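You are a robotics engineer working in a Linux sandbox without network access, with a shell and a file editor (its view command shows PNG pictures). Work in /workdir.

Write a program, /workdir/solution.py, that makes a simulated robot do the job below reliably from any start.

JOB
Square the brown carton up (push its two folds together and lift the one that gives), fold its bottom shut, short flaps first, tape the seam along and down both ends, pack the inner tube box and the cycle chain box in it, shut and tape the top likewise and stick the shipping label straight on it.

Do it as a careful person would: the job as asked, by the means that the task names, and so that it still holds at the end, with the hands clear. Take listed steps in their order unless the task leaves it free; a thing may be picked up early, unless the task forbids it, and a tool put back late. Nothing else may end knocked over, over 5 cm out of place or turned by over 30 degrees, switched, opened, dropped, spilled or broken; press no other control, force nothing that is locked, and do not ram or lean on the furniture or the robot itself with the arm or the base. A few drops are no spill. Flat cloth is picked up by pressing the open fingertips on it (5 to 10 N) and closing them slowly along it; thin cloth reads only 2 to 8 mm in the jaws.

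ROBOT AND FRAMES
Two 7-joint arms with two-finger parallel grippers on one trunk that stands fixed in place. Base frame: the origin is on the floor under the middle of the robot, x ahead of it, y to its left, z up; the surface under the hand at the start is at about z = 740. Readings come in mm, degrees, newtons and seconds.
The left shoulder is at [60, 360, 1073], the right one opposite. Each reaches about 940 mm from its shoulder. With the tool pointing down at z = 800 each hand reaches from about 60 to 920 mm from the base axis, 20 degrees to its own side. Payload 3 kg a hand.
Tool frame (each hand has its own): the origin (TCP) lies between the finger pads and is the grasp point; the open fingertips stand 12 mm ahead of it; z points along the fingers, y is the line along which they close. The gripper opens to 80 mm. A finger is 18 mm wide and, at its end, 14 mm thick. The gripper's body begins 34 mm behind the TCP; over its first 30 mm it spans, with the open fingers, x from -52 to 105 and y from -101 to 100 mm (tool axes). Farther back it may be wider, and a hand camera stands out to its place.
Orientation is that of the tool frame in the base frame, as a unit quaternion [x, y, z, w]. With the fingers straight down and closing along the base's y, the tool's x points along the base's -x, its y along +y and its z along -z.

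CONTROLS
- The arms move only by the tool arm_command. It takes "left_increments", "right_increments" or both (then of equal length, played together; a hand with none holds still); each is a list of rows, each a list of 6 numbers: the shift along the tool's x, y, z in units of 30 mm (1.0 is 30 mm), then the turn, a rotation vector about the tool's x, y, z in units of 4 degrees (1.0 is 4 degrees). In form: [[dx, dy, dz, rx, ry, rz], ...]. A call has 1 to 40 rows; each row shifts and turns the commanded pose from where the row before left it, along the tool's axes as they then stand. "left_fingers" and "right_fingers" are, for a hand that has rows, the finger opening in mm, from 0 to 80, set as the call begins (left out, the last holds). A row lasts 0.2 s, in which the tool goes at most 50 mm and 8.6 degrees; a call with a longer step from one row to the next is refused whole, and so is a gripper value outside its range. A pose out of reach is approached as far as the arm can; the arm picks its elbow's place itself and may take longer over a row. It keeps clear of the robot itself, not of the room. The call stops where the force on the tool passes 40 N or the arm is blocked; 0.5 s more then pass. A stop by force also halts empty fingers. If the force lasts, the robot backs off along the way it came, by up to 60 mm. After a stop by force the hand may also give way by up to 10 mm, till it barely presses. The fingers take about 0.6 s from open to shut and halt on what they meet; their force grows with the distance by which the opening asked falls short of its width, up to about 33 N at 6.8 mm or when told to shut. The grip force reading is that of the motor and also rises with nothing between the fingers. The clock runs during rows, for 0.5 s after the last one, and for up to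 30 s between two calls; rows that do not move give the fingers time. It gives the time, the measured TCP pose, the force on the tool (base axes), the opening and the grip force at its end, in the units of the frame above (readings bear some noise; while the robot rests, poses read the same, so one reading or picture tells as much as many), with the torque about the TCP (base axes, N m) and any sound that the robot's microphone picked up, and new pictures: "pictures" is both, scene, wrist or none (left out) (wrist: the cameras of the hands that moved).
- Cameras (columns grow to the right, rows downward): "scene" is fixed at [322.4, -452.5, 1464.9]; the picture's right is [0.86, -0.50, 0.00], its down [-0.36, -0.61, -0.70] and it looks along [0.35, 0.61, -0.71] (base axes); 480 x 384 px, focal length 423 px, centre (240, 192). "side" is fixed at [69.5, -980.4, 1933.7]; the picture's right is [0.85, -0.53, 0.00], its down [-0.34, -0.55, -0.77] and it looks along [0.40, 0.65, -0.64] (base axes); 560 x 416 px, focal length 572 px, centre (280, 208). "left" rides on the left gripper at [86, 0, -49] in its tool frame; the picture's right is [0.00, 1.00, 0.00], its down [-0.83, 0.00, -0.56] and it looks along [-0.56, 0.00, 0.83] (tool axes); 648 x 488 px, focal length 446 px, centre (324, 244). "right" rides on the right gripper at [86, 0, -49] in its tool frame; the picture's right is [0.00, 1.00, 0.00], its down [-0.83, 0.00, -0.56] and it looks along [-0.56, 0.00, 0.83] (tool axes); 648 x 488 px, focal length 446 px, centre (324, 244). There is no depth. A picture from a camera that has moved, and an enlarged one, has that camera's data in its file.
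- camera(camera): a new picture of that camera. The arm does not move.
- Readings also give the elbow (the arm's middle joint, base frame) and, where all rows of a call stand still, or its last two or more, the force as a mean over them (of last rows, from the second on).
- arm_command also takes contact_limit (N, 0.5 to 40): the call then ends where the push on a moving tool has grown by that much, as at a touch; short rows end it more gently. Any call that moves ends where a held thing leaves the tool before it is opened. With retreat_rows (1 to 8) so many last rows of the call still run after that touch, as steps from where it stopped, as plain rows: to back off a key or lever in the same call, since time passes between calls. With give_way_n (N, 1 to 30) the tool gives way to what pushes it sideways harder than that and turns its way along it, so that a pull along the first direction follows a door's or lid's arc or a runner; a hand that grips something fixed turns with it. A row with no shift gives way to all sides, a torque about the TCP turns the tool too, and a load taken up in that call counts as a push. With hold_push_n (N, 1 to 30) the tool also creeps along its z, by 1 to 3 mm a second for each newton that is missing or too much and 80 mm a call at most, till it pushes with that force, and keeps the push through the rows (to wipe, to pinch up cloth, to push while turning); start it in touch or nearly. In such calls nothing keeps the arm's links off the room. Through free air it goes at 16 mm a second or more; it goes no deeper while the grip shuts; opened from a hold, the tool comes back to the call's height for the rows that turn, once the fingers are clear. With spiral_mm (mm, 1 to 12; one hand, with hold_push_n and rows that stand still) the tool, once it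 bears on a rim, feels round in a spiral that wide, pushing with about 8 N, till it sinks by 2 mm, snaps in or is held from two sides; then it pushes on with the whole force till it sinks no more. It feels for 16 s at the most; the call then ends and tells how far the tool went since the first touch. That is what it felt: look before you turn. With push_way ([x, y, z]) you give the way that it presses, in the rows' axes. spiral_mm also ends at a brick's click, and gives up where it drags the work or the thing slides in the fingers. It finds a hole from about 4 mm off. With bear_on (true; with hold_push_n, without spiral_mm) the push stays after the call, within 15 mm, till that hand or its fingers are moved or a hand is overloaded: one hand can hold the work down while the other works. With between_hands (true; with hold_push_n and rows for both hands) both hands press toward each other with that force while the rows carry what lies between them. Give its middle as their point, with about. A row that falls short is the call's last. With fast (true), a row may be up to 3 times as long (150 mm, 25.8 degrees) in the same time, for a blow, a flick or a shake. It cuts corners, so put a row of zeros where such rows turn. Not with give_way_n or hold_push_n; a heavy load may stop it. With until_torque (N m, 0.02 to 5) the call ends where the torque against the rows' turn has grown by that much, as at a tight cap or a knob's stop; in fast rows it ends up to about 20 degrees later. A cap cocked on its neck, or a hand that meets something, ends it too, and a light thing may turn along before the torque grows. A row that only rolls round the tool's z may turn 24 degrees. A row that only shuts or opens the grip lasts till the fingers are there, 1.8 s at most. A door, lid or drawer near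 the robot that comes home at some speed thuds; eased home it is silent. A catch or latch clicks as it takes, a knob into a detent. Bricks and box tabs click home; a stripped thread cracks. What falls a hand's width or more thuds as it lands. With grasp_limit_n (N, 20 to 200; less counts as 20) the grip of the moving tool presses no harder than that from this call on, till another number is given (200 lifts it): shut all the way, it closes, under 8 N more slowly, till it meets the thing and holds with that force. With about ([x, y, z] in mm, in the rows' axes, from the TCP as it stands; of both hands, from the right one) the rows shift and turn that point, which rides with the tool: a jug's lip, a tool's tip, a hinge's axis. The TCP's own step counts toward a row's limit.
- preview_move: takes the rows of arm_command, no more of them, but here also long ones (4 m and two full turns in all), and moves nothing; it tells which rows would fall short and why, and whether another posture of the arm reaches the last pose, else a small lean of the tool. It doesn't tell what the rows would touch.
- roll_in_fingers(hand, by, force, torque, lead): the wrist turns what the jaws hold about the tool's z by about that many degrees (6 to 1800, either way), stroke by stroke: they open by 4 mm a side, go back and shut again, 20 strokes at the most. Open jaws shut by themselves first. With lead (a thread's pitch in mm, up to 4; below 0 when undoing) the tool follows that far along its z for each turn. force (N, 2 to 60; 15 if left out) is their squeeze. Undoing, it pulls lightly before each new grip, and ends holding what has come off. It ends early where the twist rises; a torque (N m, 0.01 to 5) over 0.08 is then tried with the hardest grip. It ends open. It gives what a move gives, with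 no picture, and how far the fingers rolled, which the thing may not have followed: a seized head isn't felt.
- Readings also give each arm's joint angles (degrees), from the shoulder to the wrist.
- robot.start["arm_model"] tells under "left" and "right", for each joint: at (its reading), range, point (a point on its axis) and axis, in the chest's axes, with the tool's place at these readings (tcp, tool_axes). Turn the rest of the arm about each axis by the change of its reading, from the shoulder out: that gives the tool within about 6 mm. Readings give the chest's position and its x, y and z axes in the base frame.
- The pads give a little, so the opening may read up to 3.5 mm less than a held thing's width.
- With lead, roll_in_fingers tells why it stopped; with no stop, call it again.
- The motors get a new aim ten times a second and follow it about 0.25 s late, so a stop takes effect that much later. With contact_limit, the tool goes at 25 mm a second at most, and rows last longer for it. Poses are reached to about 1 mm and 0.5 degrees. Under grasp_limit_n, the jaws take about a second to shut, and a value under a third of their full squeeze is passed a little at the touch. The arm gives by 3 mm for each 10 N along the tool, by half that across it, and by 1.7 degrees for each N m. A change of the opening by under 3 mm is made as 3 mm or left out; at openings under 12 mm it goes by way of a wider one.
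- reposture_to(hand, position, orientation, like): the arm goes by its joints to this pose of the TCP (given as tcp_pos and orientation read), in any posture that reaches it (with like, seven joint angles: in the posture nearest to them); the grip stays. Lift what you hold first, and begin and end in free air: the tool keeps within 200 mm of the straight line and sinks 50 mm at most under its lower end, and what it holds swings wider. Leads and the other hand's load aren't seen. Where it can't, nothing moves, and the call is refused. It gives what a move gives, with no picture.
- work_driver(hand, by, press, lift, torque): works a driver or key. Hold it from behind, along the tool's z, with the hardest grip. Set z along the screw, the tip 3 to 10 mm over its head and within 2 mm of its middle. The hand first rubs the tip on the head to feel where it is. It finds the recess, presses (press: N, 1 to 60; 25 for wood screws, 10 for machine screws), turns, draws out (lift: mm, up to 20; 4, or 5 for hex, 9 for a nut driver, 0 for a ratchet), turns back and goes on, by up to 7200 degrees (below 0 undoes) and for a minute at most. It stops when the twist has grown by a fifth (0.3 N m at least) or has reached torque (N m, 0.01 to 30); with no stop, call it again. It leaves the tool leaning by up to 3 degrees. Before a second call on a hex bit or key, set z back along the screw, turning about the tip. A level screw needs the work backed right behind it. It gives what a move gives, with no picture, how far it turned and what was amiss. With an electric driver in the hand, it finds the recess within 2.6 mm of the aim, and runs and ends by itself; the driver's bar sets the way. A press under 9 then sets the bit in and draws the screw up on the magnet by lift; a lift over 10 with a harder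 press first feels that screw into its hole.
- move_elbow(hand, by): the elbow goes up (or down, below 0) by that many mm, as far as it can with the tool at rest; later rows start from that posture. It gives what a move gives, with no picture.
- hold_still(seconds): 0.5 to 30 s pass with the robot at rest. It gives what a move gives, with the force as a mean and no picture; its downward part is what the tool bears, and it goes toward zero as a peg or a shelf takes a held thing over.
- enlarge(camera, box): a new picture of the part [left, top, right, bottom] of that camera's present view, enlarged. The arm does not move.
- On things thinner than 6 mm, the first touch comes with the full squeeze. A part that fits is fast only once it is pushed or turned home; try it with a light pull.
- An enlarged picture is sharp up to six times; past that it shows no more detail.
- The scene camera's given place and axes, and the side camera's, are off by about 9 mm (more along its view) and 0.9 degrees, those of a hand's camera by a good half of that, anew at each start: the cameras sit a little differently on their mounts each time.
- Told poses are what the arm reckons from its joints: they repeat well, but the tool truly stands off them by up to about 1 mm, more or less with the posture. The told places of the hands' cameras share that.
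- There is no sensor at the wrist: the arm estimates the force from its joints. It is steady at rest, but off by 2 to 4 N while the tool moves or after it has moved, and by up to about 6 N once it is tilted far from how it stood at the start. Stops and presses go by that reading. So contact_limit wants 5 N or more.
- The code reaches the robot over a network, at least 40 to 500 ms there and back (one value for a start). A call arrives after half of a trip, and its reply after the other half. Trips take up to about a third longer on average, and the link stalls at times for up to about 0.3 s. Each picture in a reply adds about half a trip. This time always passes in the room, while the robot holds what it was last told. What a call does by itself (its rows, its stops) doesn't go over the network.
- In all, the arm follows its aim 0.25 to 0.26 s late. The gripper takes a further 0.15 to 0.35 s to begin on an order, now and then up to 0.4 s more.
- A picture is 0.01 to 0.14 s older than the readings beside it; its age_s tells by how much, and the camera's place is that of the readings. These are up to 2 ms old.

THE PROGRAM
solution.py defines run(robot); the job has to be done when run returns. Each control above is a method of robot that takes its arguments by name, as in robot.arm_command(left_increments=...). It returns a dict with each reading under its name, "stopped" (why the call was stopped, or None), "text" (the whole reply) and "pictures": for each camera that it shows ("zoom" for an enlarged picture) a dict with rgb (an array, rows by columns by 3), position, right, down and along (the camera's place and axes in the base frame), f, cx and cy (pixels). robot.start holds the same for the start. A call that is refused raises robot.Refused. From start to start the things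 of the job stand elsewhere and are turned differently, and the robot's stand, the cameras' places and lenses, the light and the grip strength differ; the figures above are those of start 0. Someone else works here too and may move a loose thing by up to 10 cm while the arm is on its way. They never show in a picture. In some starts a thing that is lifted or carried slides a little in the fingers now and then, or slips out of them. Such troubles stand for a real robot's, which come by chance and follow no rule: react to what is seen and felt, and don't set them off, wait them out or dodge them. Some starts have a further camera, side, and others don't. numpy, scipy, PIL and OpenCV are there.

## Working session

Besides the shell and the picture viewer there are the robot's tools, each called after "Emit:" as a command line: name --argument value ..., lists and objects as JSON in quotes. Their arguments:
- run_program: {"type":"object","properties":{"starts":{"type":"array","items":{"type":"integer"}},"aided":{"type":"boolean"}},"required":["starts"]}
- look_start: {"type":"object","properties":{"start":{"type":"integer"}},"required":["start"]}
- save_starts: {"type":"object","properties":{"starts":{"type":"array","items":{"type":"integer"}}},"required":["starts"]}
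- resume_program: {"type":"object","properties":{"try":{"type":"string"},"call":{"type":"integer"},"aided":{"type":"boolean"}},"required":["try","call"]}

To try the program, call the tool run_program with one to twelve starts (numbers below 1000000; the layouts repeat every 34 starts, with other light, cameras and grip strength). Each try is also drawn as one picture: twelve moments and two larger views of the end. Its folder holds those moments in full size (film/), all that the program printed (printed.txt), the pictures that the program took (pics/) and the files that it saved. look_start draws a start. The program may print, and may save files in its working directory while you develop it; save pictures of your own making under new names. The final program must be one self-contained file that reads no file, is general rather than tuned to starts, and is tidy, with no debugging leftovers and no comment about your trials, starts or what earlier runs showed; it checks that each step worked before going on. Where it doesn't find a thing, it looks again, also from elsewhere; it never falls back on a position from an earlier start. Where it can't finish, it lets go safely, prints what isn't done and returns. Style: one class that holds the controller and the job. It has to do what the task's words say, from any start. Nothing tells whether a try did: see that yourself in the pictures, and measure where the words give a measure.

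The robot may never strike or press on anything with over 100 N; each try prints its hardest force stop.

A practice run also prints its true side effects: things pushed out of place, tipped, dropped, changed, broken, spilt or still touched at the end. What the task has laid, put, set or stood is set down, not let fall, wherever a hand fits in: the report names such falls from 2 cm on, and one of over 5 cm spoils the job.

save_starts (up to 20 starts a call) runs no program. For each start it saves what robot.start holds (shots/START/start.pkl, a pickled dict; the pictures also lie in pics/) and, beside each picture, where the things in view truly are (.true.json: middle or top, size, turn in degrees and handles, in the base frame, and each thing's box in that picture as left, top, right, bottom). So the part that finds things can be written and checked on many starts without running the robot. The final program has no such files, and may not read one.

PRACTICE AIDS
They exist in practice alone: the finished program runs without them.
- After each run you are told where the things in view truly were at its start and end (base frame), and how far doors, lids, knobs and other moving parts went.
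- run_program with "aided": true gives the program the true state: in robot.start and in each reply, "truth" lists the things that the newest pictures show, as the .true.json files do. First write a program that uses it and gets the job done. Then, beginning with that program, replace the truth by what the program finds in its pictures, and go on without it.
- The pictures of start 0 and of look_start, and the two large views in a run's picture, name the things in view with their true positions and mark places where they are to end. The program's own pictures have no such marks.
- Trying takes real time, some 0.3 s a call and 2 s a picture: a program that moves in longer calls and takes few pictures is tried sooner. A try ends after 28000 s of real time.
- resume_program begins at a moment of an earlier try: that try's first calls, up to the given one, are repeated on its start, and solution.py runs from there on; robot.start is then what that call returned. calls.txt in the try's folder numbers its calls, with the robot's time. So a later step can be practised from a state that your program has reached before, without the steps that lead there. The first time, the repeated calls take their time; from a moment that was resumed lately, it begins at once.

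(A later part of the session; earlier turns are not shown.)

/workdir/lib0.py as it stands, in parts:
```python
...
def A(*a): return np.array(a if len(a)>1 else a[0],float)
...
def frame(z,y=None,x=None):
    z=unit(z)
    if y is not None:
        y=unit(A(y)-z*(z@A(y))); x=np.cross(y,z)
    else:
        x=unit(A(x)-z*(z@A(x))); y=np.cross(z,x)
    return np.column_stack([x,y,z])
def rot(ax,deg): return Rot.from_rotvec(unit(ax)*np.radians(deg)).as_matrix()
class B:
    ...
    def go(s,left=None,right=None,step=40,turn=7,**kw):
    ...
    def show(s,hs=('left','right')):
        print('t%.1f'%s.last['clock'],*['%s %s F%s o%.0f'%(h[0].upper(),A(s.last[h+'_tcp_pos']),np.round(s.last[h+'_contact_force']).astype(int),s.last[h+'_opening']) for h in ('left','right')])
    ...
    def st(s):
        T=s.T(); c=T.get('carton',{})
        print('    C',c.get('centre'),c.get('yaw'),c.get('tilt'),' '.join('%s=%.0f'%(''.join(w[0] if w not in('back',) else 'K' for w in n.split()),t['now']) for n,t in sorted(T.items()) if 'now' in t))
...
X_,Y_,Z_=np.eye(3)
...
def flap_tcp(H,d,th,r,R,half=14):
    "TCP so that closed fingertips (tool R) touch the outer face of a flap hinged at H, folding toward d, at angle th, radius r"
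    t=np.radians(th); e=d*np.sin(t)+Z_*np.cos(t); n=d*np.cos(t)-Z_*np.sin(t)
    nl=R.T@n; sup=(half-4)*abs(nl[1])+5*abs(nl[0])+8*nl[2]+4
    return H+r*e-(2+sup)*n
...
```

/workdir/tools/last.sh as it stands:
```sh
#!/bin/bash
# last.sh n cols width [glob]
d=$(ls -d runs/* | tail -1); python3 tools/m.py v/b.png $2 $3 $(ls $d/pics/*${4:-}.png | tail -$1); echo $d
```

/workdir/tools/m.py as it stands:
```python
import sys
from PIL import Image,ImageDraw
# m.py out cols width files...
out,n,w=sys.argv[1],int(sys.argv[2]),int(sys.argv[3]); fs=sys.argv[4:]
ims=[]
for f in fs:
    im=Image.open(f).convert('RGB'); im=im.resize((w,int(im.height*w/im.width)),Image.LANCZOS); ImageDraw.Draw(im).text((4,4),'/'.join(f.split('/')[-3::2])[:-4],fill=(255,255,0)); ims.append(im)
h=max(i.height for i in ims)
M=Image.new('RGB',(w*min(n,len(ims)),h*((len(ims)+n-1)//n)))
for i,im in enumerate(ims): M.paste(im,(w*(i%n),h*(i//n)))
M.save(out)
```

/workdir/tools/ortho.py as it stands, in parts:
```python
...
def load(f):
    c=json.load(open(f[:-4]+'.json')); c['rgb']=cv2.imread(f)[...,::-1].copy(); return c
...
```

Emit:
resume_program --try "015_start9" --call 50 --aided true

```text
start 9: the program ran to its end; ended at 159 s after 16 calls; force stops 0; side effects: spares carton back bottom is still touched; picture: runs/017_start9/film.png
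truly, at the start (base frame, mm): brown carton middle [578.0, 195.0, 742.0], turned -90.0 degrees; inner tube box middle [561.0, 505.0, 764.0], turned -116.0 degrees; brown carton inside top [538.0, 195.0, 818.0], turned -90.0 degrees; cycle chain box middle [463.0, 425.0, 756.0], turned -95.0 degrees; shipping label middle [683.0, 435.0, 815.0], turned -90.0 degrees; brown carton back bottom flap middle [494.0, 45.0, 751.0], turned to 0.0 degrees (shut 90.0, open 0.0); brown carton back wall middle [578.0, 45.0, 751.0], turned to 178.0 degrees (shut 90.0, open 0.0); brown carton front bottom flap middle [494.0, 195.0, 742.0], turned to 0.0 degrees (shut 90.0, open 0.0); brown carton left bottom flap middle [498.0, 230.0, 748.0], turned to 0.0 degrees (shut 90.0, open 0.0); brown carton left wall middle [578.0, 230.0, 748.0], turned to 2.0 degrees (shut 90.0, open 0.0); brown carton back top flap middle [662.0, 45.0, 751.0], turned to 0.0 degrees (shut 90.0, open 0.0); brown carton front top flap middle [662.0, 195.0, 742.0], turned to 0.0 degrees (shut 90.0, open 0.0); red tape gun middle [602.0, -183.0, 769.0], turned 5.0 degrees; brown carton left top flap middle [658.0, 230.0, 748.0], turned to 0.0 degrees (shut 90.0, open 0.0)
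truly, at the end (base frame, mm): brown carton middle [673.0, 104.0, 860.0], turned 180.0 degrees; inner tube box middle [561.0, 505.0, 764.0], turned -116.0 degrees; brown carton inside top [673.0, 35.0, 912.0], turned 180.0 degrees; cycle chain box middle [463.0, 425.0, 756.0], turned -95.0 degrees; shipping label middle [683.0, 435.0, 815.0], turned -90.0 degrees; brown carton back bottom flap middle [554.0, 22.0, 959.0], turned to -3.5 degrees (shut 90.0, open 0.0); brown carton front bottom flap middle [673.0, 117.0, 943.0], turned to 1.2 degrees (shut 90.0, open 0.0); brown carton back wall middle [554.0, 10.0, 876.0], turned to 142.7 degrees (shut 90.0, open 0.0); brown carton right bottom flap middle [502.0, 72.0, 946.0], turned to 0.4 degrees (shut 90.0, open 0.0); brown carton left bottom flap middle [725.0, 69.0, 947.0], turned to -0.6 degrees (shut 90.0, open 0.0); brown carton right wall middle [502.0, 59.0, 868.0], turned to 37.3 degrees (shut 90.0, open 0.0); brown carton left wall middle [725.0, 56.0, 868.0], turned to 37.3 degrees (shut 90.0, open 0.0); brown carton back top flap middle [554.0, -3.0, 793.0], turned to 0.3 degrees (shut 90.0, open 0.0); brown carton front top flap middle [673.0, 89.0, 777.0], turned to 0.8 degrees (shut 90.0, open 0.0); brown carton right top flap middle [502.0, 45.0, 789.0], turned to 0.3 degrees (shut 90.0, open 0.0); brown carton left top flap middle [725.0, 42.0, 789.0], turned to -0.2 degrees (shut 90.0, open 0.0)
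truly, parts that move: brown carton back bottom flap turns from 90 (shut) to 0 (open) degrees: 0 at the start, -4.1 to 0 on the way, -3.5 at the end; brown carton back wall turns from 90 (shut) to 0 (open) degrees: 178 at the start, 89 to 178 on the way, 142.7 at the end; brown carton front bottom flap turns from 90 (shut) to 0 (open) degrees: 0 at the start, -1.3 to 2.3 on the way, 1.2 at the end; brown carton left bottom flap turns from 90 (shut) to 0 (open) degrees: 0 at the start, -0.6 to 0 on the way, -0.6 at the end; brown carton left wall turns from 90 (shut) to 0 (open) degrees: 2 at the start, 2 to 91 on the way, 37.3 at the end; brown carton back top flap turns from 90 (shut) to 0 (open) degrees: 0 at the start, 0 to 0.3 on the way, 0.3 at the end; brown carton front top flap turns from 90 (shut) to 0 (open) degrees: 0 at the start, 0 to 1.5 on the way, 0.8 at the end; brown carton left top flap turns from 90 (shut) to 0 (open) degrees: 0 at the start, -0.2 to 0 on the way, -0.2 at the end
    C [616.0, 147.0, 861.0] -180.0 90 Kbf=-4 Ktf=0 Kw=93 fbf=-1 ftf=2 lbf=0 ltf=-0 lw=87 rbf=0 rtf=0 rw=87
t126.8 L [615.5 183.5 954.2] F[0 1 1] o0 R [608.6 -41.  956.7] F[-1  0 -1] o0
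    C [616.0, 147.0, 861.0] -180.0 90 Kbf=-4 Ktf=0 Kw=93 fbf=-1 ftf=2 lbf=0 ltf=-0 lw=87 rbf=0 rtf=0 rw=87
t129.1 L [616.2 147.1 955.3] F[0 1 3] o0 R [609.   -4.8 956.7] F[ 1 -1 -1] o0
    C [648.0, 133.0, 861.0] -179.0 90 Kbf=-2 Ktf=0 Kw=130 fbf=2 ftf=1 lbf=0 ltf=-0 lw=50 rbf=0 rtf=0 rw=50
t130.6 L [615.7 172.9 949. ] F[ 0 -1  3] o0 R [608.4 -31.  951.9] F[ 1  0 -2] o0
    C [648.0, 133.0, 861.0] -180.0 90 Kbf=-4 Ktf=0 Kw=127 fbf=1 ftf=1 lbf=0 ltf=-0 lw=53 rbf=0 rtf=0 rw=53
t133.5 L [616.  124.7 949.1] F[0 0 2] o0 R [608.7  17.4 950.2] F[ 1  1 -1] o0
    C [666.0, 109.0, 861.0] -179.0 90 Kbf=-4 Ktf=0 Kw=153 fbf=2 ftf=1 lbf=0 ltf=-0 lw=27 rbf=0 rtf=0 rw=27
t135.4 L [616.4 161.2 953.7] F[0 0 2] o0 R [609.1 -18.3 955.7] F[ 1  1 -1] o0
    C [665.0, 115.0, 861.0] -180.0 87 Kbf=-4 Ktf=0 Kw=130 fbf=2 ftf=1 lbf=0 ltf=-0 lw=50 rbf=0 rtf=0 rw=50
t138.9 L [616.3 108.3 934. ] F[1 2 3] o0 R [608.2  34.4 936.3] F[ 1 -1 -2] o0
    C [671.0, 93.0, 861.0] -180.0 90 Kbf=-4 Ktf=0 Kw=166 fbf=2 ftf=1 lbf=-0 ltf=-0 lw=14 rbf=0 rtf=0 rw=14
t140.9 L [616.3 146.5 955.5] F[-2 -1  2] o0 R [608.4  -4.1 956.6] F[ 1  2 -2] o0
    C [671.0, 107.0, 861.0] -180.0 83 Kbf=-4 Ktf=0 Kw=139 fbf=2 ftf=1 lbf=-0 ltf=-0 lw=41 rbf=0 rtf=0 rw=41
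t145.1 L [616.3 100.2 918. ] F[1 1 3] o0 R [609.1  42.4 919.2] F[ 2 -2  2] o0
    C [673.0, 84.0, 861.0] 180.0 90 Kbf=-4 Ktf=0 Kw=172 fbf=1 ftf=1 lbf=-1 ltf=-0 lw=8 rbf=0 rtf=0 rw=8
t147.8 L [616.1 137.2 953.8] F[-1 -2  2] o0 R [608.5   4.9 955.3] F[ 0  0 -2] o0
    C [673.0, 104.0, 860.0] 180.0 80 Kbf=-4 Ktf=0 Kw=143 fbf=1 ftf=1 lbf=-1 ltf=-0 lw=37 rbf=0 rw=37
    C [673.0, 104.0, 860.0] 180.0 80 Kbf=-4 Ktf=0 Kw=143 fbf=1 ftf=1 lbf=-1 ltf=-0 lw=37 rbf=0 rw=37
```

```bash
cd /workdir
for r in 010_start9 014_start9; do echo "## $r"; sed -n '/^def run/,$p' runs/$r/solution.py; cat runs/$r/printed.txt | cut -c1-170 | tail -32; done
```

```text
## 010_start9
def run(robot):
    b=B(robot)
    u=A(0,-1,0); z=A(0,0,1)
    b.last=robot.camera(camera='scene') if 0 else b.last
    L0=A(578,317.5,754); R0=A(578,-57.5,754)
    RR=tilt(-u,0,-1)
    for ph in (6,12,20,30,40,50,60,70,80,90,100):
        s,c=np.sin(np.radians(ph)),np.cos(np.radians(ph))
        th=np.interp(ph,[30,90,100],[0,40,48]); hl=np.interp(ph,[40,60,90,100],[0,8,24,34])
        relax=np.interp(ph,[0,20,40],[0,4,8])
        Lp=L0+u*(150*(1-c)-relax)+z*hl+u*(hl+4*np.interp(ph,[40,60],[0,1]))*c/max(s,.5)
        Rp=R0+z*(150*s-np.interp(ph,[0,40,90],[0,3,12]))
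        b.go(left=[(Lp,tilt(u,th,-1))],right=[(Rp,RR)],step=8,turn=3,pictures='scene' if ph in (30,90) else 'none'); b.st()
    b.go(right=[(Rp+u*60+z*20,RR)],step=8); b.st()
    robot.camera(camera='side')
    b.last=robot.hold_still(seconds=5); b.st()
t16.2 L [577.4 322.7 753.6] F[ 3 24  1] o40 R [578.6 -63.  768. ] F[  1 -24   0] o40
    C [577.0, 204.0, 742.0] -90.0 0 Kbf=0 Ktf=0 Kw=172 fbf=0 ftf=0 lbf=0 ltf=0 lw=7
t17.7 L [578.4 320.7 753.5] F[ 2 33 -1] o40 R [579.3 -60.8 786.6] F[  2 -34   4] o40
    C [578.0, 202.0, 742.0] -90.0 0 Kbf=0 Ktf=0 Kw=163 fbf=0 ftf=0 lbf=0 ltf=0 lw=16
STOP stopped in row 3 (left hand): the force on the tool passed its limit at 42 N (the readings are from after the stop); the commanded pose is now the measured one
t19.1 L [577.8 319.4 754.3] F[-2  4  0] o40 R [579.2 -62.2 799. ] F[ 0 -3 -2] o40
    C [577.0, 200.0, 747.0] -90.0 2 Kbf=0 Ktf=0 Kw=165 fbf=0 ftf=0 lbf=0 ltf=0 lw=14
t20.7 L [578.  306.2 754. ] F[0 9 0] o40 R [578.9 -59.  827.3] F[ 1 -7  0] o40
    C [578.0, 187.0, 742.0] -90.0 0 Kbf=0 Ktf=0 Kw=146 fbf=0 ftf=0 lbf=0 ltf=0 lw=33
t22.3 L [578.6 291.3 754.3] F[ 3 11  0] o40 R [578.4 -58.1 849.1] F[  2 -11   5] o40
    C [578.0, 171.0, 743.0] -90.0 1 Kbf=0 Ktf=0 Kw=135 fbf=0 ftf=0 lbf=0 ltf=0 lw=44
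STOP stopped in row 4 (right hand): the force on the tool passed its limit at 40 N (the readings are from after the stop); the commanded pose is now the measured one
t23.9 L [577.1 274.7 756.4] F[ 2  2 -1] o40 R [577.7 -56.9 863.5] F[ 1 -2 -3] o40
    C [577.0, 153.0, 747.0] -90.0 0 Kbf=0 Ktf=0 Kw=126 fbf=0 ftf=0 lbf=0 ltf=0 lw=53
t25.4 L [578.1 243.5 761.3] F[0 2 0] o40 R [577.7 -57.1 877.5] F[ 2 -2 -1] o40
    C [577.0, 121.0, 748.0] -90.0 3 Kbf=0 Ktf=0 Kw=108 fbf=0 ftf=0 lbf=0 ltf=0 lw=71
t26.8 L [578.6 219.9 767.6] F[ 1  2 -2] o40 R [578.4 -57.6 886.8] F[ 1 -4 -3] o40
    C [578.0, 96.0, 752.0] -90.0 4 Kbf=0 Ktf=0 Kw=97 fbf=0 ftf=0 lbf=0 ltf=0 lw=82
t28.2 L [577.9 197.9 773.4] F[0 3 0] o40 R [577.8 -58.2 891.7] F[ 2 -6 -3] o40
    C [577.0, 70.0, 745.0] -90.0 0 Kbf=0 Ktf=0 Kw=92 fbf=0 ftf=0 lbf=0 ltf=0 lw=87
t29.6 L [578.8 180.7 777.9] F[ 0 12  1] o40 R [579.3 -61.3 892. ] F[  1 -13  -1] o40
    C [578.0, 50.0, 763.0] -90.0 6 Kbf=0 Ktf=0 Kw=90 fbf=0 ftf=0 lbf=0 ltf=0 lw=89 rbf=0 rtf=0 rw=89
t31.4 L [577.  151.5 787.5] F[-1  4  0] o40 R [576.7 -53.  889.9] F[ 2 -4 -3] o40
    C [576.0, -5.0, 758.0] -90.0 8 Kbf=0 Ktf=0 Kw=53 fbf=0 ftf=0 lbf=0 ltf=0 lw=126 rbf=0 rtf=0 rw=126
t34.1 L [576.8 150.5 787.4] F[-1  1  1] o40 R [ 577.7 -117.5  909. ] F[ 1 -1 -2] o40
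    C [576.0, -3.0, 742.0] -90.0 0 Kbf=0 Ktf=0 Kw=88 ftf=0 lbf=0 ltf=0 lw=91 rbf=0 rtf=0 rw=91
    C [576.0, -3.0, 742.0] -90.0 0 Kbf=0 Ktf=0 Kw=88 ftf=0 lbf=0 ltf=0 lw=91 rbf=0 rtf=0 rw=91
## 014_start9
def run(robot):
    b=B(robot)
    b.pic('side'); T=b.T(); t=T['back bottom flap']; H=A(t['pivot'])
    yaw=T['carton']['yaw']; u=rot(Z_,yaw)@X_; v=np.cross(Z_,u)   # v: toward the top flaps
    g=H-v*(75-12)-u*70
    R=frame(v,x=u)
    p0,R0=b.cmd['right']
    b.go(right=[(g-v*70+Z_*80,rot(u,-45)@R),(g-v*50,R)],left=[(A(400,380,1100),None)],right_fingers=40); print(b.last['right_joint angles'])
    b.go(right=[(g,R)],step=10)
    b.go(right=[(g,R)]*4,right_fingers=0); b.st()
    way=[(g+Z_*30,R)]
    for a in range(15,91,15):
        way.append((g+Z_*(30+85*np.sin(np.radians(min(90,a*1.6))))+v*a*1.2,rot(u,-a)@R))
    b.go(right=way,step=20,turn=5); b.st(); print(b.last['right_joint angles']); b.pic('side'); b.st()
    p,R=way[-1]
    R2=rot(Z_,-90-(yaw+90))@R; p2=A(650,0,1000)
    b.go(right=[(p2,R2)],step=20); b.st(); print(b.last['right_joint angles'])
    b.go(right=[(A(650,0,968),R2)],step=8); b.pic('side'); b.st()
    print([ (n,t['centre'],t['pivot']) for n,t in b.T().items() if 'pivot' in t])
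t50.6 L [ 400.1  380.6 1099.8] F[ 1  0 -1] o40 R [413.5  37.5 891.3] F[-3  4 -3] o40
[50.2, 26.7, 17.6, 139.0, -117.1, 90.0, 72.8]
t52.4 L [ 400.   380.7 1099.8] F[ 1  0 -1] o40 R [464.1  38.9 891.3] F[-1  3 -4] o40
t54.4 L [ 400.   380.6 1099.8] F[ 1  1 -1] o40 R [464.2  38.7 891.8] F[-1  3 -2] o3
    C [574.0, 6.0, 742.0] -88.0 0 Kbf=0 Ktf=0 Kw=103 fbf=0 ftf=0 lbf=0 ltf=0 lw=77 rbf=0 rtf=1 rw=77
t59.9 L [ 399.9  380.6 1099.9] F[ 2  0 -1] o40 R [ 572.2   44.3 1007.5] F[2 1 1] o3
    C [480.0, 63.0, 857.0] -87.0 68 Kbf=-19 Ktf=-4 Kw=130 fbf=0 ftf=1 lbf=0 ltf=-0 lw=50 rbf=0 rtf=8 rw=50
[18.4, 22.6, 22.9, 99.4, -11.0, 59.7, -47.7]
    C [480.0, 63.0, 857.0] -87.0 68 Kbf=-19 Ktf=-4 Kw=130 fbf=0 ftf=1 lbf=0 ltf=-0 lw=50 rbf=0 rtf=8 rw=50
t64.2 L [ 400.2  380.6 1099.8] F[2 0 0] o40 R [650.9   0.4 999. ] F[ 1 -1 -1] o3
    C [643.0, 130.0, 873.0] -180.0 83 Kbf=-7 Ktf=-1 Kw=117 fbf=0 ftf=1 lbf=0 ltf=-0 lw=63 rbf=0 rtf=0 rw=63
[25.7, 29.2, 7.1, 88.3, -4.2, 62.9, 33.4]
t65.8 L [ 399.9  380.6 1099.9] F[2 0 0] o40 R [651.1   0.2 971.3] F[0 0 6] o3
    C [648.0, 138.0, 864.0] 180.0 91 Kbf=1 Ktf=-1 Kw=117 fbf=0 ftf=2 lbf=0 ltf=-0 lw=63 rbf=0 rtf=0 rw=63
[('back bottom flap', [581.0, 1.0, 948.0], [580.0, 1.0, 910.0]), ('left bottom flap', [727.0, 67.0, 941.0], [726.0, 68.0, 903.0]), ('back wall', [579.0, 1.0, 864.0], [469
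```

```bash
cd /workdir; cat > tools/lay.py <<'E'
import json,glob,pickle,numpy as np,cv2
def things(s):
    T={}
    for f in glob.glob(f'shots/{s}/pics/*.true.json'):
        t=json.load(open(f))
        for x in (t if isinstance(t,list) else t.get('things',t)): T[x['name']]=x
    return T
def R2(a): a=np.radians(a); return np.array([[np.cos(a),-np.sin(a)],[np.sin(a),np.cos(a)]])
def table(s):
    g=things(s)['red tape gun']; a=g['yaw']-5; o=np.array(g['centre'][:2])-R2(a)@[227,-758]
    return o,a
if __name__=='__main__':
    W=330;H=400;k=.235
    M=np.full((H*5,W*7,3),255,np.uint8)
    for s in range(34):
        T=things(s); im=M[H*(s//7):H*(s//7+1),W*(s%7):W*(s%7+1)]
        try:o,a=table(s)
        except KeyError: print(s,'no gun'); continue
        def tf(p): return R2(-a)@(np.array(p[:2])-o)
        def px(p): return (int(20-p[1]*k*1.2),int(20+(700-p[0])*k*1.2))
        def poly(P,c,f=False):
            P=np.array([px(p) for p in P])
            cv2.fillPoly(im,[P],c) if f else cv2.polylines(im,[P],True,c,1)
        def rect(c,yaw,x0,x1,y0,y1,col): poly([tf(np.array(c[:2])+R2(yaw)@q) for q in ((x0,y0),(x1,y0),(x1,y1),(x0,y1))],col,True)
        poly([(0,0),(685,0),(685,-1100),(0,-1100)],(0,120,0)); poly([(475,-300),(440,-720),(640,-720),(660,-300)],(150,150,150),True)
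        for n,col in (('brown carton',(60,120,180)),('inner tube box',(200,0,0)),('cycle chain box',(0,140,255)),('shipping label',(0,0,0)),('red tape gun',(0,0,220))):
            if n not in T: print(s,'no',n); continue
            t=T[n]; w,h=t['size'][:2]
            if n=='brown carton':
                rect(t['centre'],t['yaw'],-110,260,-120,120,col); rect(t['centre'],t['yaw'],-110,-80,-120,-80,(0,0,0))
            elif n=='shipping label': rect(t['centre'],t['yaw'],-59,59,-27,93,(90,90,90)); rect(t['centre'],t['yaw'],-38,38,-57,57,(200,200,200))
            else: rect(t['centre'],t['yaw'],-w/2,w/2,-h/2,h/2,col)
        for y in (360,-360): cv2.circle(im,px(tf((60,y))),5,(0,0,0),-1)
        cv2.line(im,px(tf((60,360))),px(tf((60,-360))),(0,0,0))
        cv2.putText(im,f'{s} {tf((0,0)).round()} {-a:.0f}',(5,12),0,.45,(0,0,0))
    cv2.imwrite('v/lay.png',cv2.resize(M,None,fx=.75,fy=.75,interpolation=cv2.INTER_AREA))
E
python3 tools/lay.py
```

```text
1 no gun
3 no gun
6 no gun
8 no gun
12 no brown carton
14 no brown carton
18 no gun
23 no gun
27 no brown carton
29 no brown carton
32 no gun
```

View /workdir/v/lay.png

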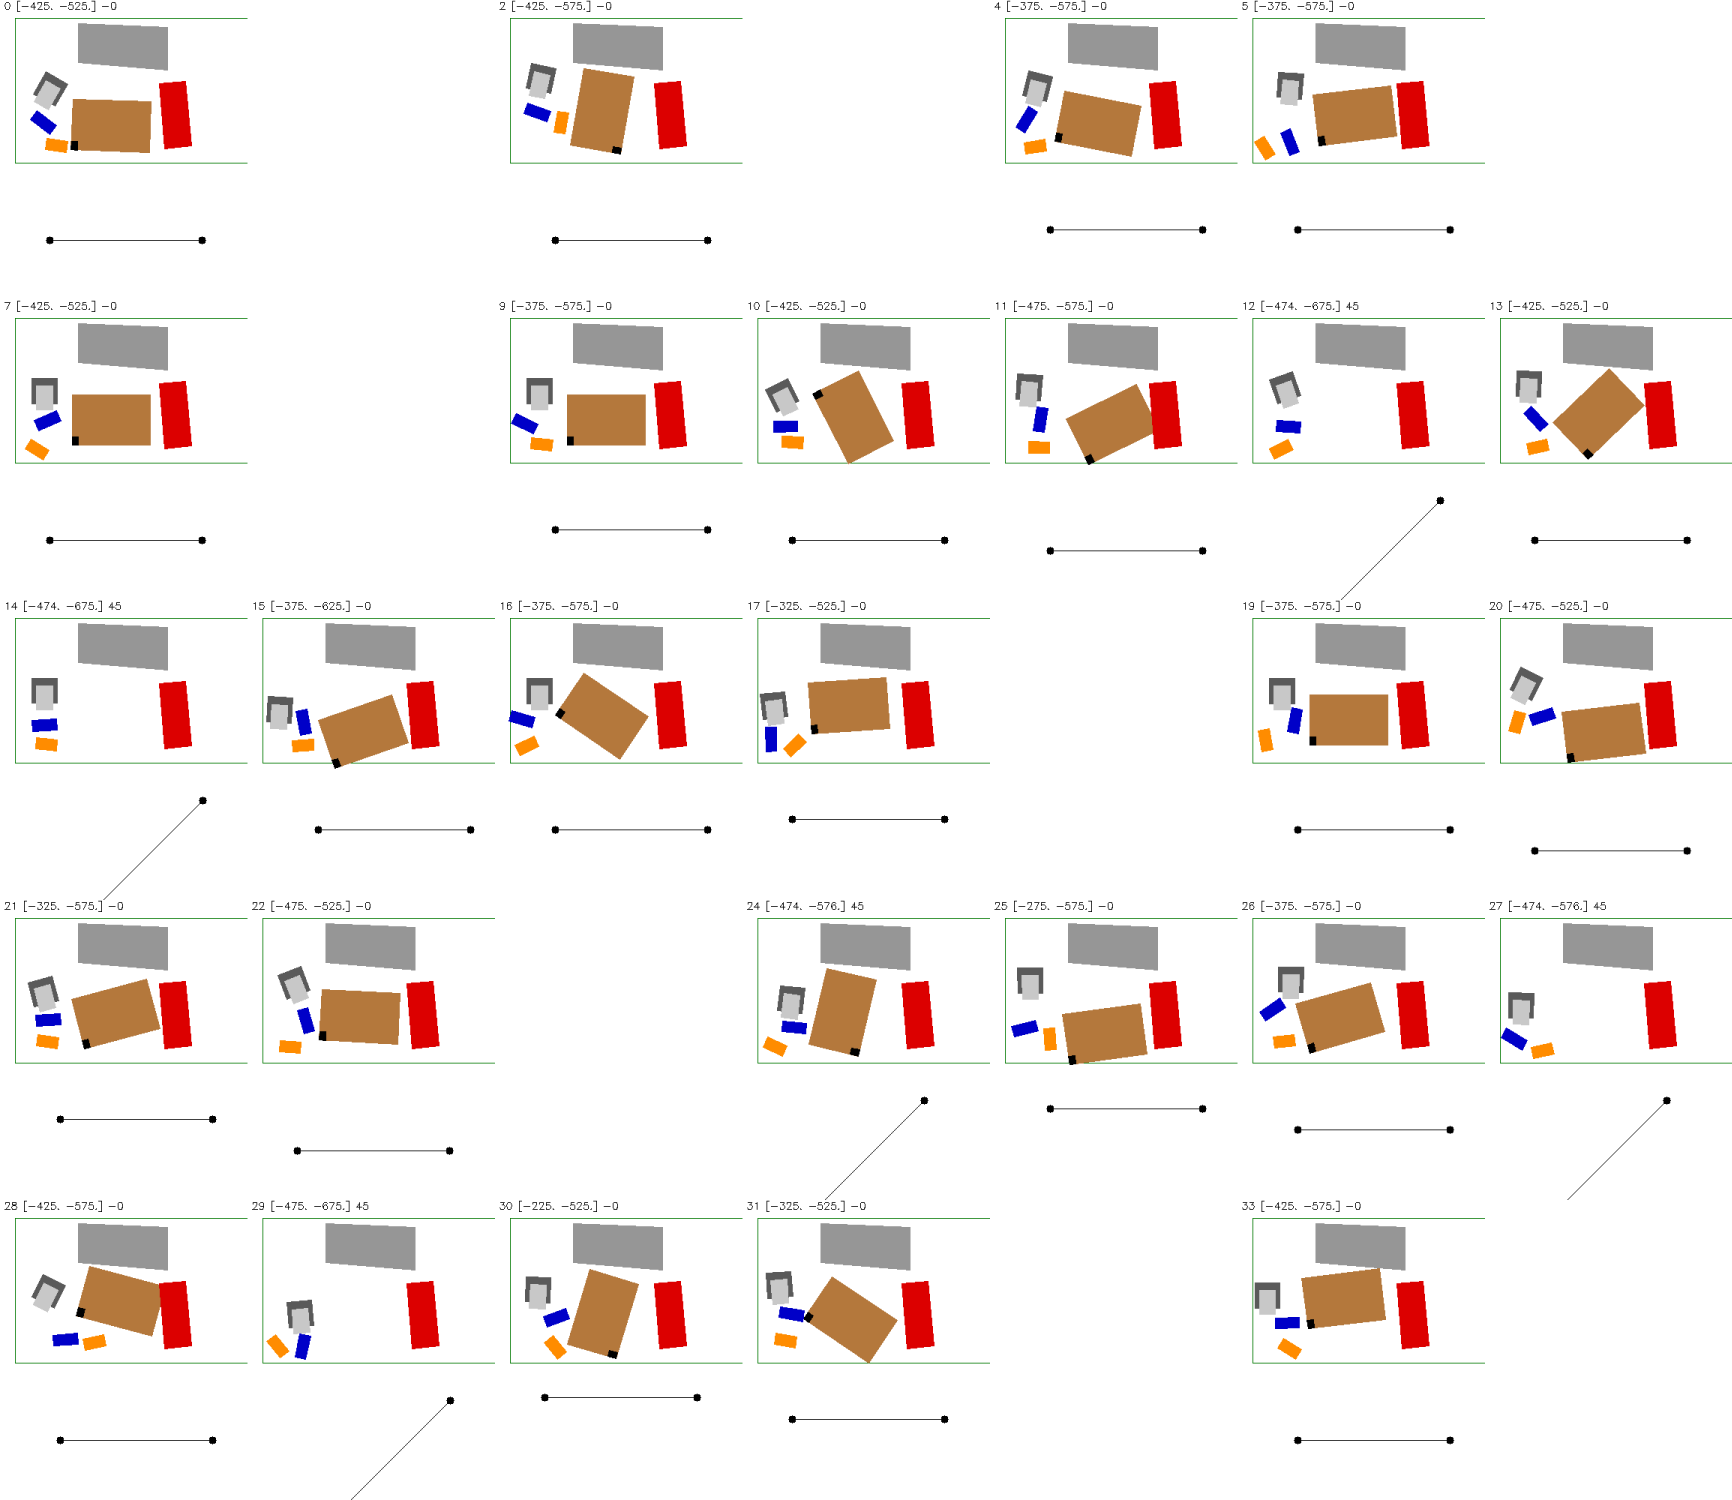

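```bash
cd /workdir; cat lib0.py > solution.py; cat >> solution.py <<'E'
def run(robot):
    b=B(robot); b.quiet=True
    D=frame(-Z_,x=-X_)
    f,k,l,r=b.hinges()
    b.go(left=[(b.cmd['left'][0]+Z_*50,None),(A(590,f[1],1020),D)],left_fingers=50,step=25)
    b.go(left=[(A(590,f[1],966),D)],step=12); b.go(left=[b.cmd['left']]*5,left_fingers=0); b.show(); b.st()
    pl=A(590,f[1],966); pr=b.cmd['right'][0].copy(); pr[2]=966
    b.go(right=[(pr,D)]*2,right_fingers=30); b.go(right=[(pr,D)]*5,right_fingers=0)
    def poses(ph):
        d=150*A(np.cos(np.radians(ph)),np.sin(np.radians(ph))-1,0)
        return pl+d*.5,pr-d*.5
    def to(a,c):
        w=[poses(x) for x in np.linspace(a,c,int(abs(a-c)/5)+2)[1:]]
        b.go(left=[(l,D) for l,r in w],right=[(r,D) for l,r in w])
    to(90,135); b.show(); b.st()
    b.go(left=[b.cmd['left']]*5,left_fingers=80); b.st(); b.go(left=[b.cmd['left']]*5,left_fingers=0); b.st()
    to(135,90); b.st()
    def sp(a):
        out=[]
        for p,sg in ((pl,1),(pr,-1)):
            Q=rot(X_,-a*sg); H=A(p[0],p[1],907); out.append((H+Q@(p-H),Q@D))
        return out
    cur=0
    for top in (30,60,90):
        w=[sp(a) for a in np.arange(cur+5,top+1,5)]; cur=top
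        b.go(left=[x[0] for x in w],right=[x[1] for x in w]); b.show(); b.st(); print(b.last['left_ft_torque'],b.last['right_ft_torque'],b.last['left_joint angles'],b.last['right_joint angles'])
        b.go(right=[b.cmd['right']]*5,right_fingers=80); b.st()
        if top<90: b.go(right=[b.cmd['right']]*5,right_fingers=0)
    p,R=b.cmd['right']; b.go(right=[(p-R[:,2]*40,R)],step=15); b.pic('side'); b.st()
E
```

```text
(no output)
```

Emit:
resume_program --try "015_start9" --call 50 --aided true

```text
start 9: the program ran to its end; ended at 163 s after 19 calls; force stops 0; side effects: spares carton front bottom is still touched; picture: runs/018_start9/film.png
truly, at the start (base frame, mm): brown carton middle [578.0, 195.0, 742.0], turned -90.0 degrees; inner tube box middle [561.0, 505.0, 764.0], turned -116.0 degrees; brown carton inside top [538.0, 195.0, 818.0], turned -90.0 degrees; cycle chain box middle [463.0, 425.0, 756.0], turned -95.0 degrees; shipping label middle [683.0, 435.0, 815.0], turned -90.0 degrees; brown carton back bottom flap middle [494.0, 45.0, 751.0], turned to 0.0 degrees (shut 90.0, open 0.0); brown carton back wall middle [578.0, 45.0, 751.0], turned to 178.0 degrees (shut 90.0, open 0.0); brown carton front bottom flap middle [494.0, 195.0, 742.0], turned to 0.0 degrees (shut 90.0, open 0.0); brown carton left bottom flap middle [498.0, 230.0, 748.0], turned to 0.0 degrees (shut 90.0, open 0.0); brown carton left wall middle [578.0, 230.0, 748.0], turned to 2.0 degrees (shut 90.0, open 0.0); brown carton back top flap middle [662.0, 45.0, 751.0], turned to 0.0 degrees (shut 90.0, open 0.0); brown carton front top flap middle [662.0, 195.0, 742.0], turned to 0.0 degrees (shut 90.0, open 0.0); red tape gun middle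 [602.0, -183.0, 769.0], turned 5.0 degrees; brown carton left top flap middle [658.0, 230.0, 748.0], turned to 0.0 degrees (shut 90.0, open 0.0)
truly, at the end (base frame, mm): brown carton middle [663.0, 147.0, 861.0], turned 176.0 degrees; inner tube box middle [561.0, 505.0, 764.0], turned -116.0 degrees; brown carton inside top [659.0, 73.0, 905.0], turned 176.0 degrees; cycle chain box middle [463.0, 425.0, 756.0], turned -95.0 degrees; shipping label middle [683.0, 435.0, 815.0], turned -90.0 degrees; brown carton front bottom flap middle [666.0, 187.0, 906.0], turned to -87.9 degrees (shut 90.0, open 0.0); brown carton back bottom flap middle [612.0, -23.0, 942.0], turned to -47.6 degrees (shut 90.0, open 0.0); brown carton back wall middle [614.0, 2.0, 870.0], turned to 105.6 degrees (shut 90.0, open 0.0); brown carton right bottom flap middle [526.0, 87.0, 945.0], turned to -1.4 degrees (shut 90.0, open 0.0); brown carton right wall middle [527.0, 82.0, 865.0], turned to 74.4 degrees (shut 90.0, open 0.0); brown carton front top flap middle [663.0, 143.0, 778.0], turned to -1.9 degrees (shut 90.0, open 0.0); red tape gun middle [602.0, -184.0, 769.0], turned 5.0 degrees; brown carton back top flap middle [614.0, -2.0, 786.0], turned to 1.2 degrees (shut 90.0, open 0.0); brown carton right top flap middle [527.0, 77.0, 786.0], turned to 0.3 degrees (shut 90.0, open 0.0); brown carton left wall middle [750.0, 67.0, 866.0], turned to 74.4 degrees (shut 90.0, open 0.0); brown carton left bottom flap middle [750.0, 71.0, 945.0], turned to 0.0 degrees (shut 90.0, open 0.0)
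truly, parts that move: brown carton back bottom flap turns from 90 (shut) to 0 (open) degrees: 0 at the start, -90 to 1.4 on the way, -47.6 at the end; brown carton back wall turns from 90 (shut) to 0 (open) degrees: 178 at the start, 56.3 to 178 on the way, 105.6 at the end; brown carton front bottom flap turns from 90 (shut) to 0 (open) degrees: 0 at the start, -90.8 to 3.1 on the way, -87.9 at the end; brown carton left bottom flap turns from 90 (shut) to 0 (open) degrees: 0 at the start, 0 to 0 on the way, 0 at the end; brown carton left wall turns from 90 (shut) to 0 (open) degrees: 2 at the start, 2 to 123.7 on the way, 74.4 at the end; brown carton back top flap turns from 90 (shut) to 0 (open) degrees: 0 at the start, -0.7 to 1.7 on the way, 1.2 at the end; brown carton front top flap turns from 90 (shut) to 0 (open) degrees: 0 at the start, -1.9 to 5.9 on the way, -1.9 at the end; brown carton left top flap turns from 90 (shut) to 0 (open) degrees: 0 at the start, -0.2 to 0 on the way, -0.2 at the end
t123.7 L [589.9 148.  962.4] F[ 2 -3  1] o3 R [677.9  -6.9 970.4] F[0 0 2] o3
    C [624.0, 147.0, 861.0] 180.0 90 Kbf=-1 Ktf=-1 Kw=96 fbf=-1 ftf=2 lbf=0 ltf=-0 lw=84 rbf=0 rtf=0 rw=84
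t130.2 L [536.5 130.2 962.5] F[-1  5  3] o3 R [732.1  10.8 963.4] F[ 2 -5 -1] o3
    C [570.0, 133.0, 861.0] -178.0 90 Kbf=1 Ktf=-0 Kw=56 fbf=2 ftf=-0 lbf=0 ltf=-0 lw=124 rbf=0 rtf=0 rw=124
    C [614.0, 161.0, 861.0] -180.0 90 Kbf=-0 Ktf=-0 Kw=74 fbf=2 ftf=0 lbf=0 ltf=-0 lw=106 rbf=-2 rtf=0 rw=106
    C [614.0, 145.0, 861.0] -172.0 90 Kbf=1 Ktf=0 Kw=81 fbf=3 ftf=-1 lbf=0 ltf=-0 lw=99 rbf=-1 rtf=0 rw=99
    C [666.0, 140.0, 862.0] 177.0 89 Kbf=-3 Ktf=0 Kw=112 fbf=-2 ftf=-1 lbf=0 ltf=-0 lw=68 rbf=-1 rtf=0 rw=68
t140.4 L [588.5 174.9 954.5] F[-4 -8  5] o4 R [678.6 -33.9 957. ] F[ 5  8 -1] o4
    C [664.0, 141.0, 862.0] 176.0 90 Kbf=-30 Ktf=0 Kw=109 fbf=-30 ftf=0 lbf=0 ltf=-0 lw=71 rbf=-1 rtf=0 rw=71
[0.06, 0.02, -0.54] [-0.05, 0.16, -0.8] [-6.0, 10.5, 19.7, 126.9, 39.1, 43.9, -16.7] [5.5, 29.7, 20.6, 101.2, 26.2, 40.9, 4.9]
    C [667.0, 147.0, 861.0] 179.0 85 Kbf=-16 Ktf=0 Kw=113 fbf=-24 ftf=-0 lbf=0 ltf=-0 lw=67 rbf=-1 rtf=0 rw=67
t148.8 L [588.4 196.5 934. ] F[-4 -9  6] o3 R [678.3 -55.4 936. ] F[3 8 2] o3
    C [662.0, 143.0, 861.0] 176.0 90 Kbf=-60 Ktf=0 Kw=107 fbf=-61 ftf=2 lbf=0 ltf=-0 lw=73 rbf=-1 rtf=0 rw=73
[0.2, -0.23, -0.54] [-0.15, 0.25, -0.29] [-17.4, 18.5, 20.6, 125.6, 67.1, 60.9, -47.1] [-15.7, 37.8, 37.6, 104.6, 58.1, 43.3, -30.6]
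    C [664.0, 146.0, 861.0] 177.0 87 Kbf=-38 Ktf=0 Kw=107 fbf=-57 ftf=-1 lbf=0 ltf=-0 lw=73 rbf=-1 rtf=0 rw=73
t157.6 L [589.7 205.4 906.4] F[-1 -5 10] o3 R [678.1 -64.1 907.7] F[2 5 3] o3
    C [663.0, 145.0, 861.0] 176.0 90 Kbf=-90 Ktf=2 Kw=106 fbf=-91 ftf=2 lbf=0 lw=74 rbf=-1 rtf=0 rw=74
[-0.14, 0.13, -0.55] [0.09, 0.0, 0.07] [-26.3, 36.3, 21.7, 119.2, 76.5, 83.0, -61.7] [-26.9, 56.0, 44.7, 100.3, 70.7, 59.1, -52.2]
    C [663.0, 147.0, 861.0] 176.0 89 Kbf=-62 Ktf=1 Kw=106 fbf=-90 ftf=2 lbf=0 lw=74 rbf=-1 rtf=0 rw=74
    C [663.0, 147.0, 861.0] 176.0 87 Kbf=-48 Ktf=1 Kw=106 fbf=-88 ftf=-2 lbf=0 lw=74 rbf=-1 rtf=0 rw=74
```

```bash
cd /workdir
tail -3 runs/018_start9/calls.txt
cat lib0.py > solution.py; cat >> solution.py <<'E'
def run(robot):
    b=B(robot); b.quiet=True
    p,R=b.cmd['right']; D=frame(-Z_,x=-X_)
    pl=A(590,147,966)
    def sp(a):
        Q=rot(X_,-a); H=A(pl[0],pl[1],907); return (H+Q@(pl-H),Q@D)
    b.go(left=[sp(80),sp(70),sp(62)],right=[(p+A(-60,0,90),R),(A(470,70,1060),D)],right_fingers=80); b.pic('side'); b.st()
    f,k,l,r=b.hinges(); d=rot(Z_,b.T()['carton']['yaw'])@-X_; n=np.cross(d,Z_); R=frame(-Z_,x=-d)
    for H,dd,name in ((f-d*111+n*70,d,'right'),(f+d*111+n*76,-d,'left')):
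        H[2]=903
        P=lambda a,r=56:(flap_tcp(H,dd,a,r,R),R)
        b.go(right=[(P(-35)[0]+Z_*90,R),P(-35)],step=25)
        for aa in ((-30,0),(0,30),(30,60),(60,90),(90,118)):
            b.go(right=[P(a) for a in np.linspace(*aa,6)[1:]],step=12); b.show(); b.st()
        b.pic('side')
        b.go(right=[P(a) for a in range(110,30,-10)]+[(P(40)[0]+Z_*70,R)],step=15); b.st()
    b.pic('side')
E
```

```text
67 161.4 s arm_command
68 162.8 s arm_command
69 163.2 s camera
```

Emit:
resume_program --try "018_start9" --call 69 --aided true

```text
start 9: the program ran to its end; ended at 196 s after 19 calls; force stops 5, the hardest at 55 N; side effects: spares carton front bottom is still touched; picture: runs/019_start9/film.png
truly, at the start (base frame, mm): brown carton middle [578.0, 195.0, 742.0], turned -90.0 degrees; inner tube box middle [561.0, 505.0, 764.0], turned -116.0 degrees; brown carton inside top [538.0, 195.0, 818.0], turned -90.0 degrees; cycle chain box middle [463.0, 425.0, 756.0], turned -95.0 degrees; shipping label middle [683.0, 435.0, 815.0], turned -90.0 degrees; brown carton back bottom flap middle [494.0, 45.0, 751.0], turned to 0.0 degrees (shut 90.0, open 0.0); brown carton back wall middle [578.0, 45.0, 751.0], turned to 178.0 degrees (shut 90.0, open 0.0); brown carton front bottom flap middle [494.0, 195.0, 742.0], turned to 0.0 degrees (shut 90.0, open 0.0); brown carton left bottom flap middle [498.0, 230.0, 748.0], turned to 0.0 degrees (shut 90.0, open 0.0); brown carton left wall middle [578.0, 230.0, 748.0], turned to 2.0 degrees (shut 90.0, open 0.0); brown carton back top flap middle [662.0, 45.0, 751.0], turned to 0.0 degrees (shut 90.0, open 0.0); brown carton front top flap middle [662.0, 195.0, 742.0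], turned to 0.0 degrees (shut 90.0, open 0.0); red tape gun middle [602.0, -183.0, 769.0], turned 5.0 degrees; brown carton left top flap middle [658.0, 230.0, 748.0], turned to 0.0 degrees (shut 90.0, open 0.0)
truly, at the end (base frame, mm): brown carton middle [663.0, 151.0, 861.0], turned 174.0 degrees; inner tube box middle [561.0, 505.0, 764.0], turned -116.0 degrees; brown carton inside top [656.0, 75.0, 901.0], turned 174.0 degrees; cycle chain box middle [463.0, 425.0, 756.0], turned -95.0 degrees; shipping label middle [683.0, 435.0, 815.0], turned -90.0 degrees; brown carton front bottom flap middle [666.0, 184.0, 926.0], turned to -60.6 degrees (shut 90.0, open 0.0); brown carton right bottom flap middle [556.0, 81.0, 931.0], turned to 44.3 degrees (shut 90.0, open 0.0); brown carton right wall middle [531.0, 88.0, 861.0], turned to 79.3 degrees (shut 90.0, open 0.0); brown carton left bottom flap middle [754.0, 66.0, 941.0], turned to -0.3 degrees (shut 90.0, open 0.0); brown carton back bottom flap middle [618.0, -25.0, 933.0], turned to -47.3 degrees (shut 90.0, open 0.0); brown carton front top flap middle [663.0, 150.0, 778.0], turned to 0.7 degrees (shut 90.0, open 0.0); brown carton right top flap middle [531.0, 88.0, 782.0], turned to 0.3 degrees (shut 90.0, open 0.0); brown carton back wall middle [621.0, 3.0, 862.0], turned to 100.7 degrees (shut 90.0, open 0.0); brown carton left wall middle [753.0, 66.0, 861.0], turned to 79.3 degrees (shut 90.0, open 0.0); brown carton back top flap middle [621.0, 4.0, 778.0], turned to 1.3 degrees (shut 90.0, open 0.0); brown carton left top flap middle [754.0, 66.0, 782.0], turned to -0.2 degrees (shut 90.0, open 0.0)
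truly, parts that move: brown carton back bottom flap turns from 90 (shut) to 0 (open) degrees: 0 at the start, -90 to 1.4 on the way, -47.3 at the end; brown carton back wall turns from 90 (shut) to 0 (open) degrees: 178 at the start, 56.3 to 178 on the way, 100.7 at the end; brown carton front bottom flap turns from 90 (shut) to 0 (open) degrees: 0 at the start, -90.8 to 3.1 on the way, -60.6 at the end; brown carton left bottom flap turns from 90 (shut) to 0 (open) degrees: 0 at the start, -0.3 to 0 on the way, -0.3 at the end; brown carton left wall turns from 90 (shut) to 0 (open) degrees: 2 at the start, 2 to 123.7 on the way, 79.3 at the end; brown carton back top flap turns from 90 (shut) to 0 (open) degrees: 0 at the start, -0.8 to 2.4 on the way, 1.3 at the end; brown carton front top flap turns from 90 (shut) to 0 (open) degrees: 0 at the start, -1.9 to 5.9 on the way, 0.7 at the end; brown carton left top flap turns from 90 (shut) to 0 (open) degrees: 0 at the start, -0.2 to 0 on the way, -0.2 at the end
N (the reading
STOP stopped in row 4 (right hand): the force on the tool passed its limit at 54 N (the reading
t171.3 L [590.8 200.6 933.1] F[2 0 3] o3 R [520.   83.1 989.8] F[ 2 -2  1] o80
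    C [665.0, 148.0, 861.0] 177.0 90 Kbf=-47 Ktf=1 Kw=106 fbf=-62 ftf=3 lbf=0 ltf=-0 lw=74 rbf=2 rtf=0 rw=74
STOP stopped in row 5 (right hand): the force on the tool passed its limit at 43 N (the reading
t173.0 L [590.6 204.2 933.6] F[0 0 5] o3 R [547.8  78.  984.8] F[3 0 3] o80
    C [664.0, 151.0, 861.0] 176.0 90 Kbf=-47 Ktf=-1 Kw=103 fbf=-61 ftf=3 lbf=0 ltf=-0 lw=77 rbf=21 rtf=0 rw=77
t175.2 L [590.7 206.3 934. ] F[0 4 4] o3 R [588.5  80.3 944.2] F[ 1 -6  4] o80
    C [664.0, 153.0, 861.0] 176.0 90 Kbf=-47 Ktf=0 Kw=105 fbf=-61 ftf=5 lbf=0 ltf=-0 lw=75 rbf=69 rtf=0 rw=75
t177.0 L [589.6 205.4 934.1] F[-1  2  2] o3 R [602.7  82.9 931.4] F[-3  0 29] o80
    C [662.0, 151.0, 861.0] 175.0 90 Kbf=-47 Ktf=2 Kw=98 fbf=-61 ftf=2 lbf=0 ltf=-0 lw=82 rbf=79 rtf=0 rw=82
STOP stopped in row 3 (right hand): the force on the tool passed its limit at 47 N (the reading
t178.3 L [590.3 205.2 933.7] F[-1  1  3] o3 R [604.5  83.9 930.7] F[ 0 -2  5] o80
    C [663.0, 150.0, 861.0] 175.0 90 Kbf=-47 Ktf=1 Kw=97 fbf=-61 ftf=1 lbf=0 ltf=-0 lw=83 rbf=80 rtf=0 rw=83
STOP stopped in row 4 (right hand): the force on the tool passed its limit at 55 N (the reading
    C [663.0, 150.0, 861.0] 174.0 90 Kbf=-47 Ktf=1 Kw=96 fbf=-61 ftf=1 lbf=0 ltf=-0 lw=84 rbf=81 rw=84
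t184.4 L [591.1 206.1 934. ] F[-1  2  3] o3 R [ 705.4   70.8 1008. ] F[ 1 -1 -2] o80
    C [663.0, 151.0, 861.0] 174.0 90 Kbf=-47 Ktf=1 Kw=101 fbf=-61 ftf=1 lbf=-0 ltf=-0 lw=79 rbf=44 rw=79
t186.2 L [591.1 206.1 934.1] F[-1  1  3] o3 R [ 678.8   71.7 1006.7] F[ 1 -2 -4] o80
    C [663.0, 151.0, 861.0] 174.0 90 Kbf=-47 Ktf=1 Kw=101 fbf=-61 ftf=1 lbf=-0 ltf=-0 lw=79 rbf=44 rw=79
t188.0 L [591.1 206.2 934.1] F[-1  2  3] o3 R [653.6  73.1 993.1] F[ 1 -2 -3] o80
    C [663.0, 151.0, 861.0] 174.0 90 Kbf=-47 Ktf=1 Kw=101 fbf=-61 ftf=1 lbf=-0 ltf=-0 lw=79 rbf=44 rw=79
t189.8 L [591.1 206.2 934.1] F[-1  2  3] o3 R [638.4  74.  965.7] F[-1  0  0] o80
    C [663.0, 151.0, 861.0] 174.0 90 Kbf=-47 Ktf=1 Kw=101 fbf=-61 ftf=1 lbf=-0 ltf=-0 lw=79 rbf=44 rw=79
t191.7 L [591.1 206.2 934.1] F[-2  2  4] o3 R [637.8  74.3 938.5] F[ 0  0 -2] o80
    C [663.0, 151.0, 861.0] 174.0 90 Kbf=-47 Ktf=1 Kw=101 fbf=-61 ftf=1 lbf=-0 ltf=-0 lw=79 rbf=44 rw=79
    C [663.0, 151.0, 861.0] 174.0 90 Kbf=-47 Ktf=1 Kw=101 fbf=-61 ftf=1 lbf=-0 ltf=-0 lw=79 rbf=44 rtf=0 rw=79
```

```bash
cd /workdir; head -8 runs/019_start9/printed.txt | cut -c1-200; tools/last.sh 4 2 560
```

```text
    C [664.0, 145.0, 862.0] 177.0 88 Kbf=-48 Ktf=1 Kw=106 fbf=-60 ftf=-1 lbf=0 ltf=-0 lw=74 rbf=-1 rtf=0 rw=74
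STOP stopped in row 7 (right hand): the force on the tool passed its limit at 40 N (the reading
STOP stopped in row 4 (right hand): the force on the tool passed its limit at 54 N (the reading
t171.3 L [590.8 200.6 933.1] F[2 0 3] o3 R [520.   83.1 989.8] F[ 2 -2  1] o80
    C [665.0, 148.0, 861.0] 177.0 90 Kbf=-47 Ktf=1 Kw=106 fbf=-62 ftf=3 lbf=0 ltf=-0 lw=74 rbf=2 rtf=0 rw=74
STOP stopped in row 5 (right hand): the force on the tool passed its limit at 43 N (the reading
t173.0 L [590.6 204.2 933.6] F[0 0 5] o3 R [547.8  78.  984.8] F[3 0 3] o80
    C [664.0, 151.0, 861.0] 176.0 90 Kbf=-47 Ktf=-1 Kw=103 fbf=-61 ftf=3 lbf=0 ltf=-0 lw=77 rbf=21 rtf=0 rw=77
runs/019_start9
```

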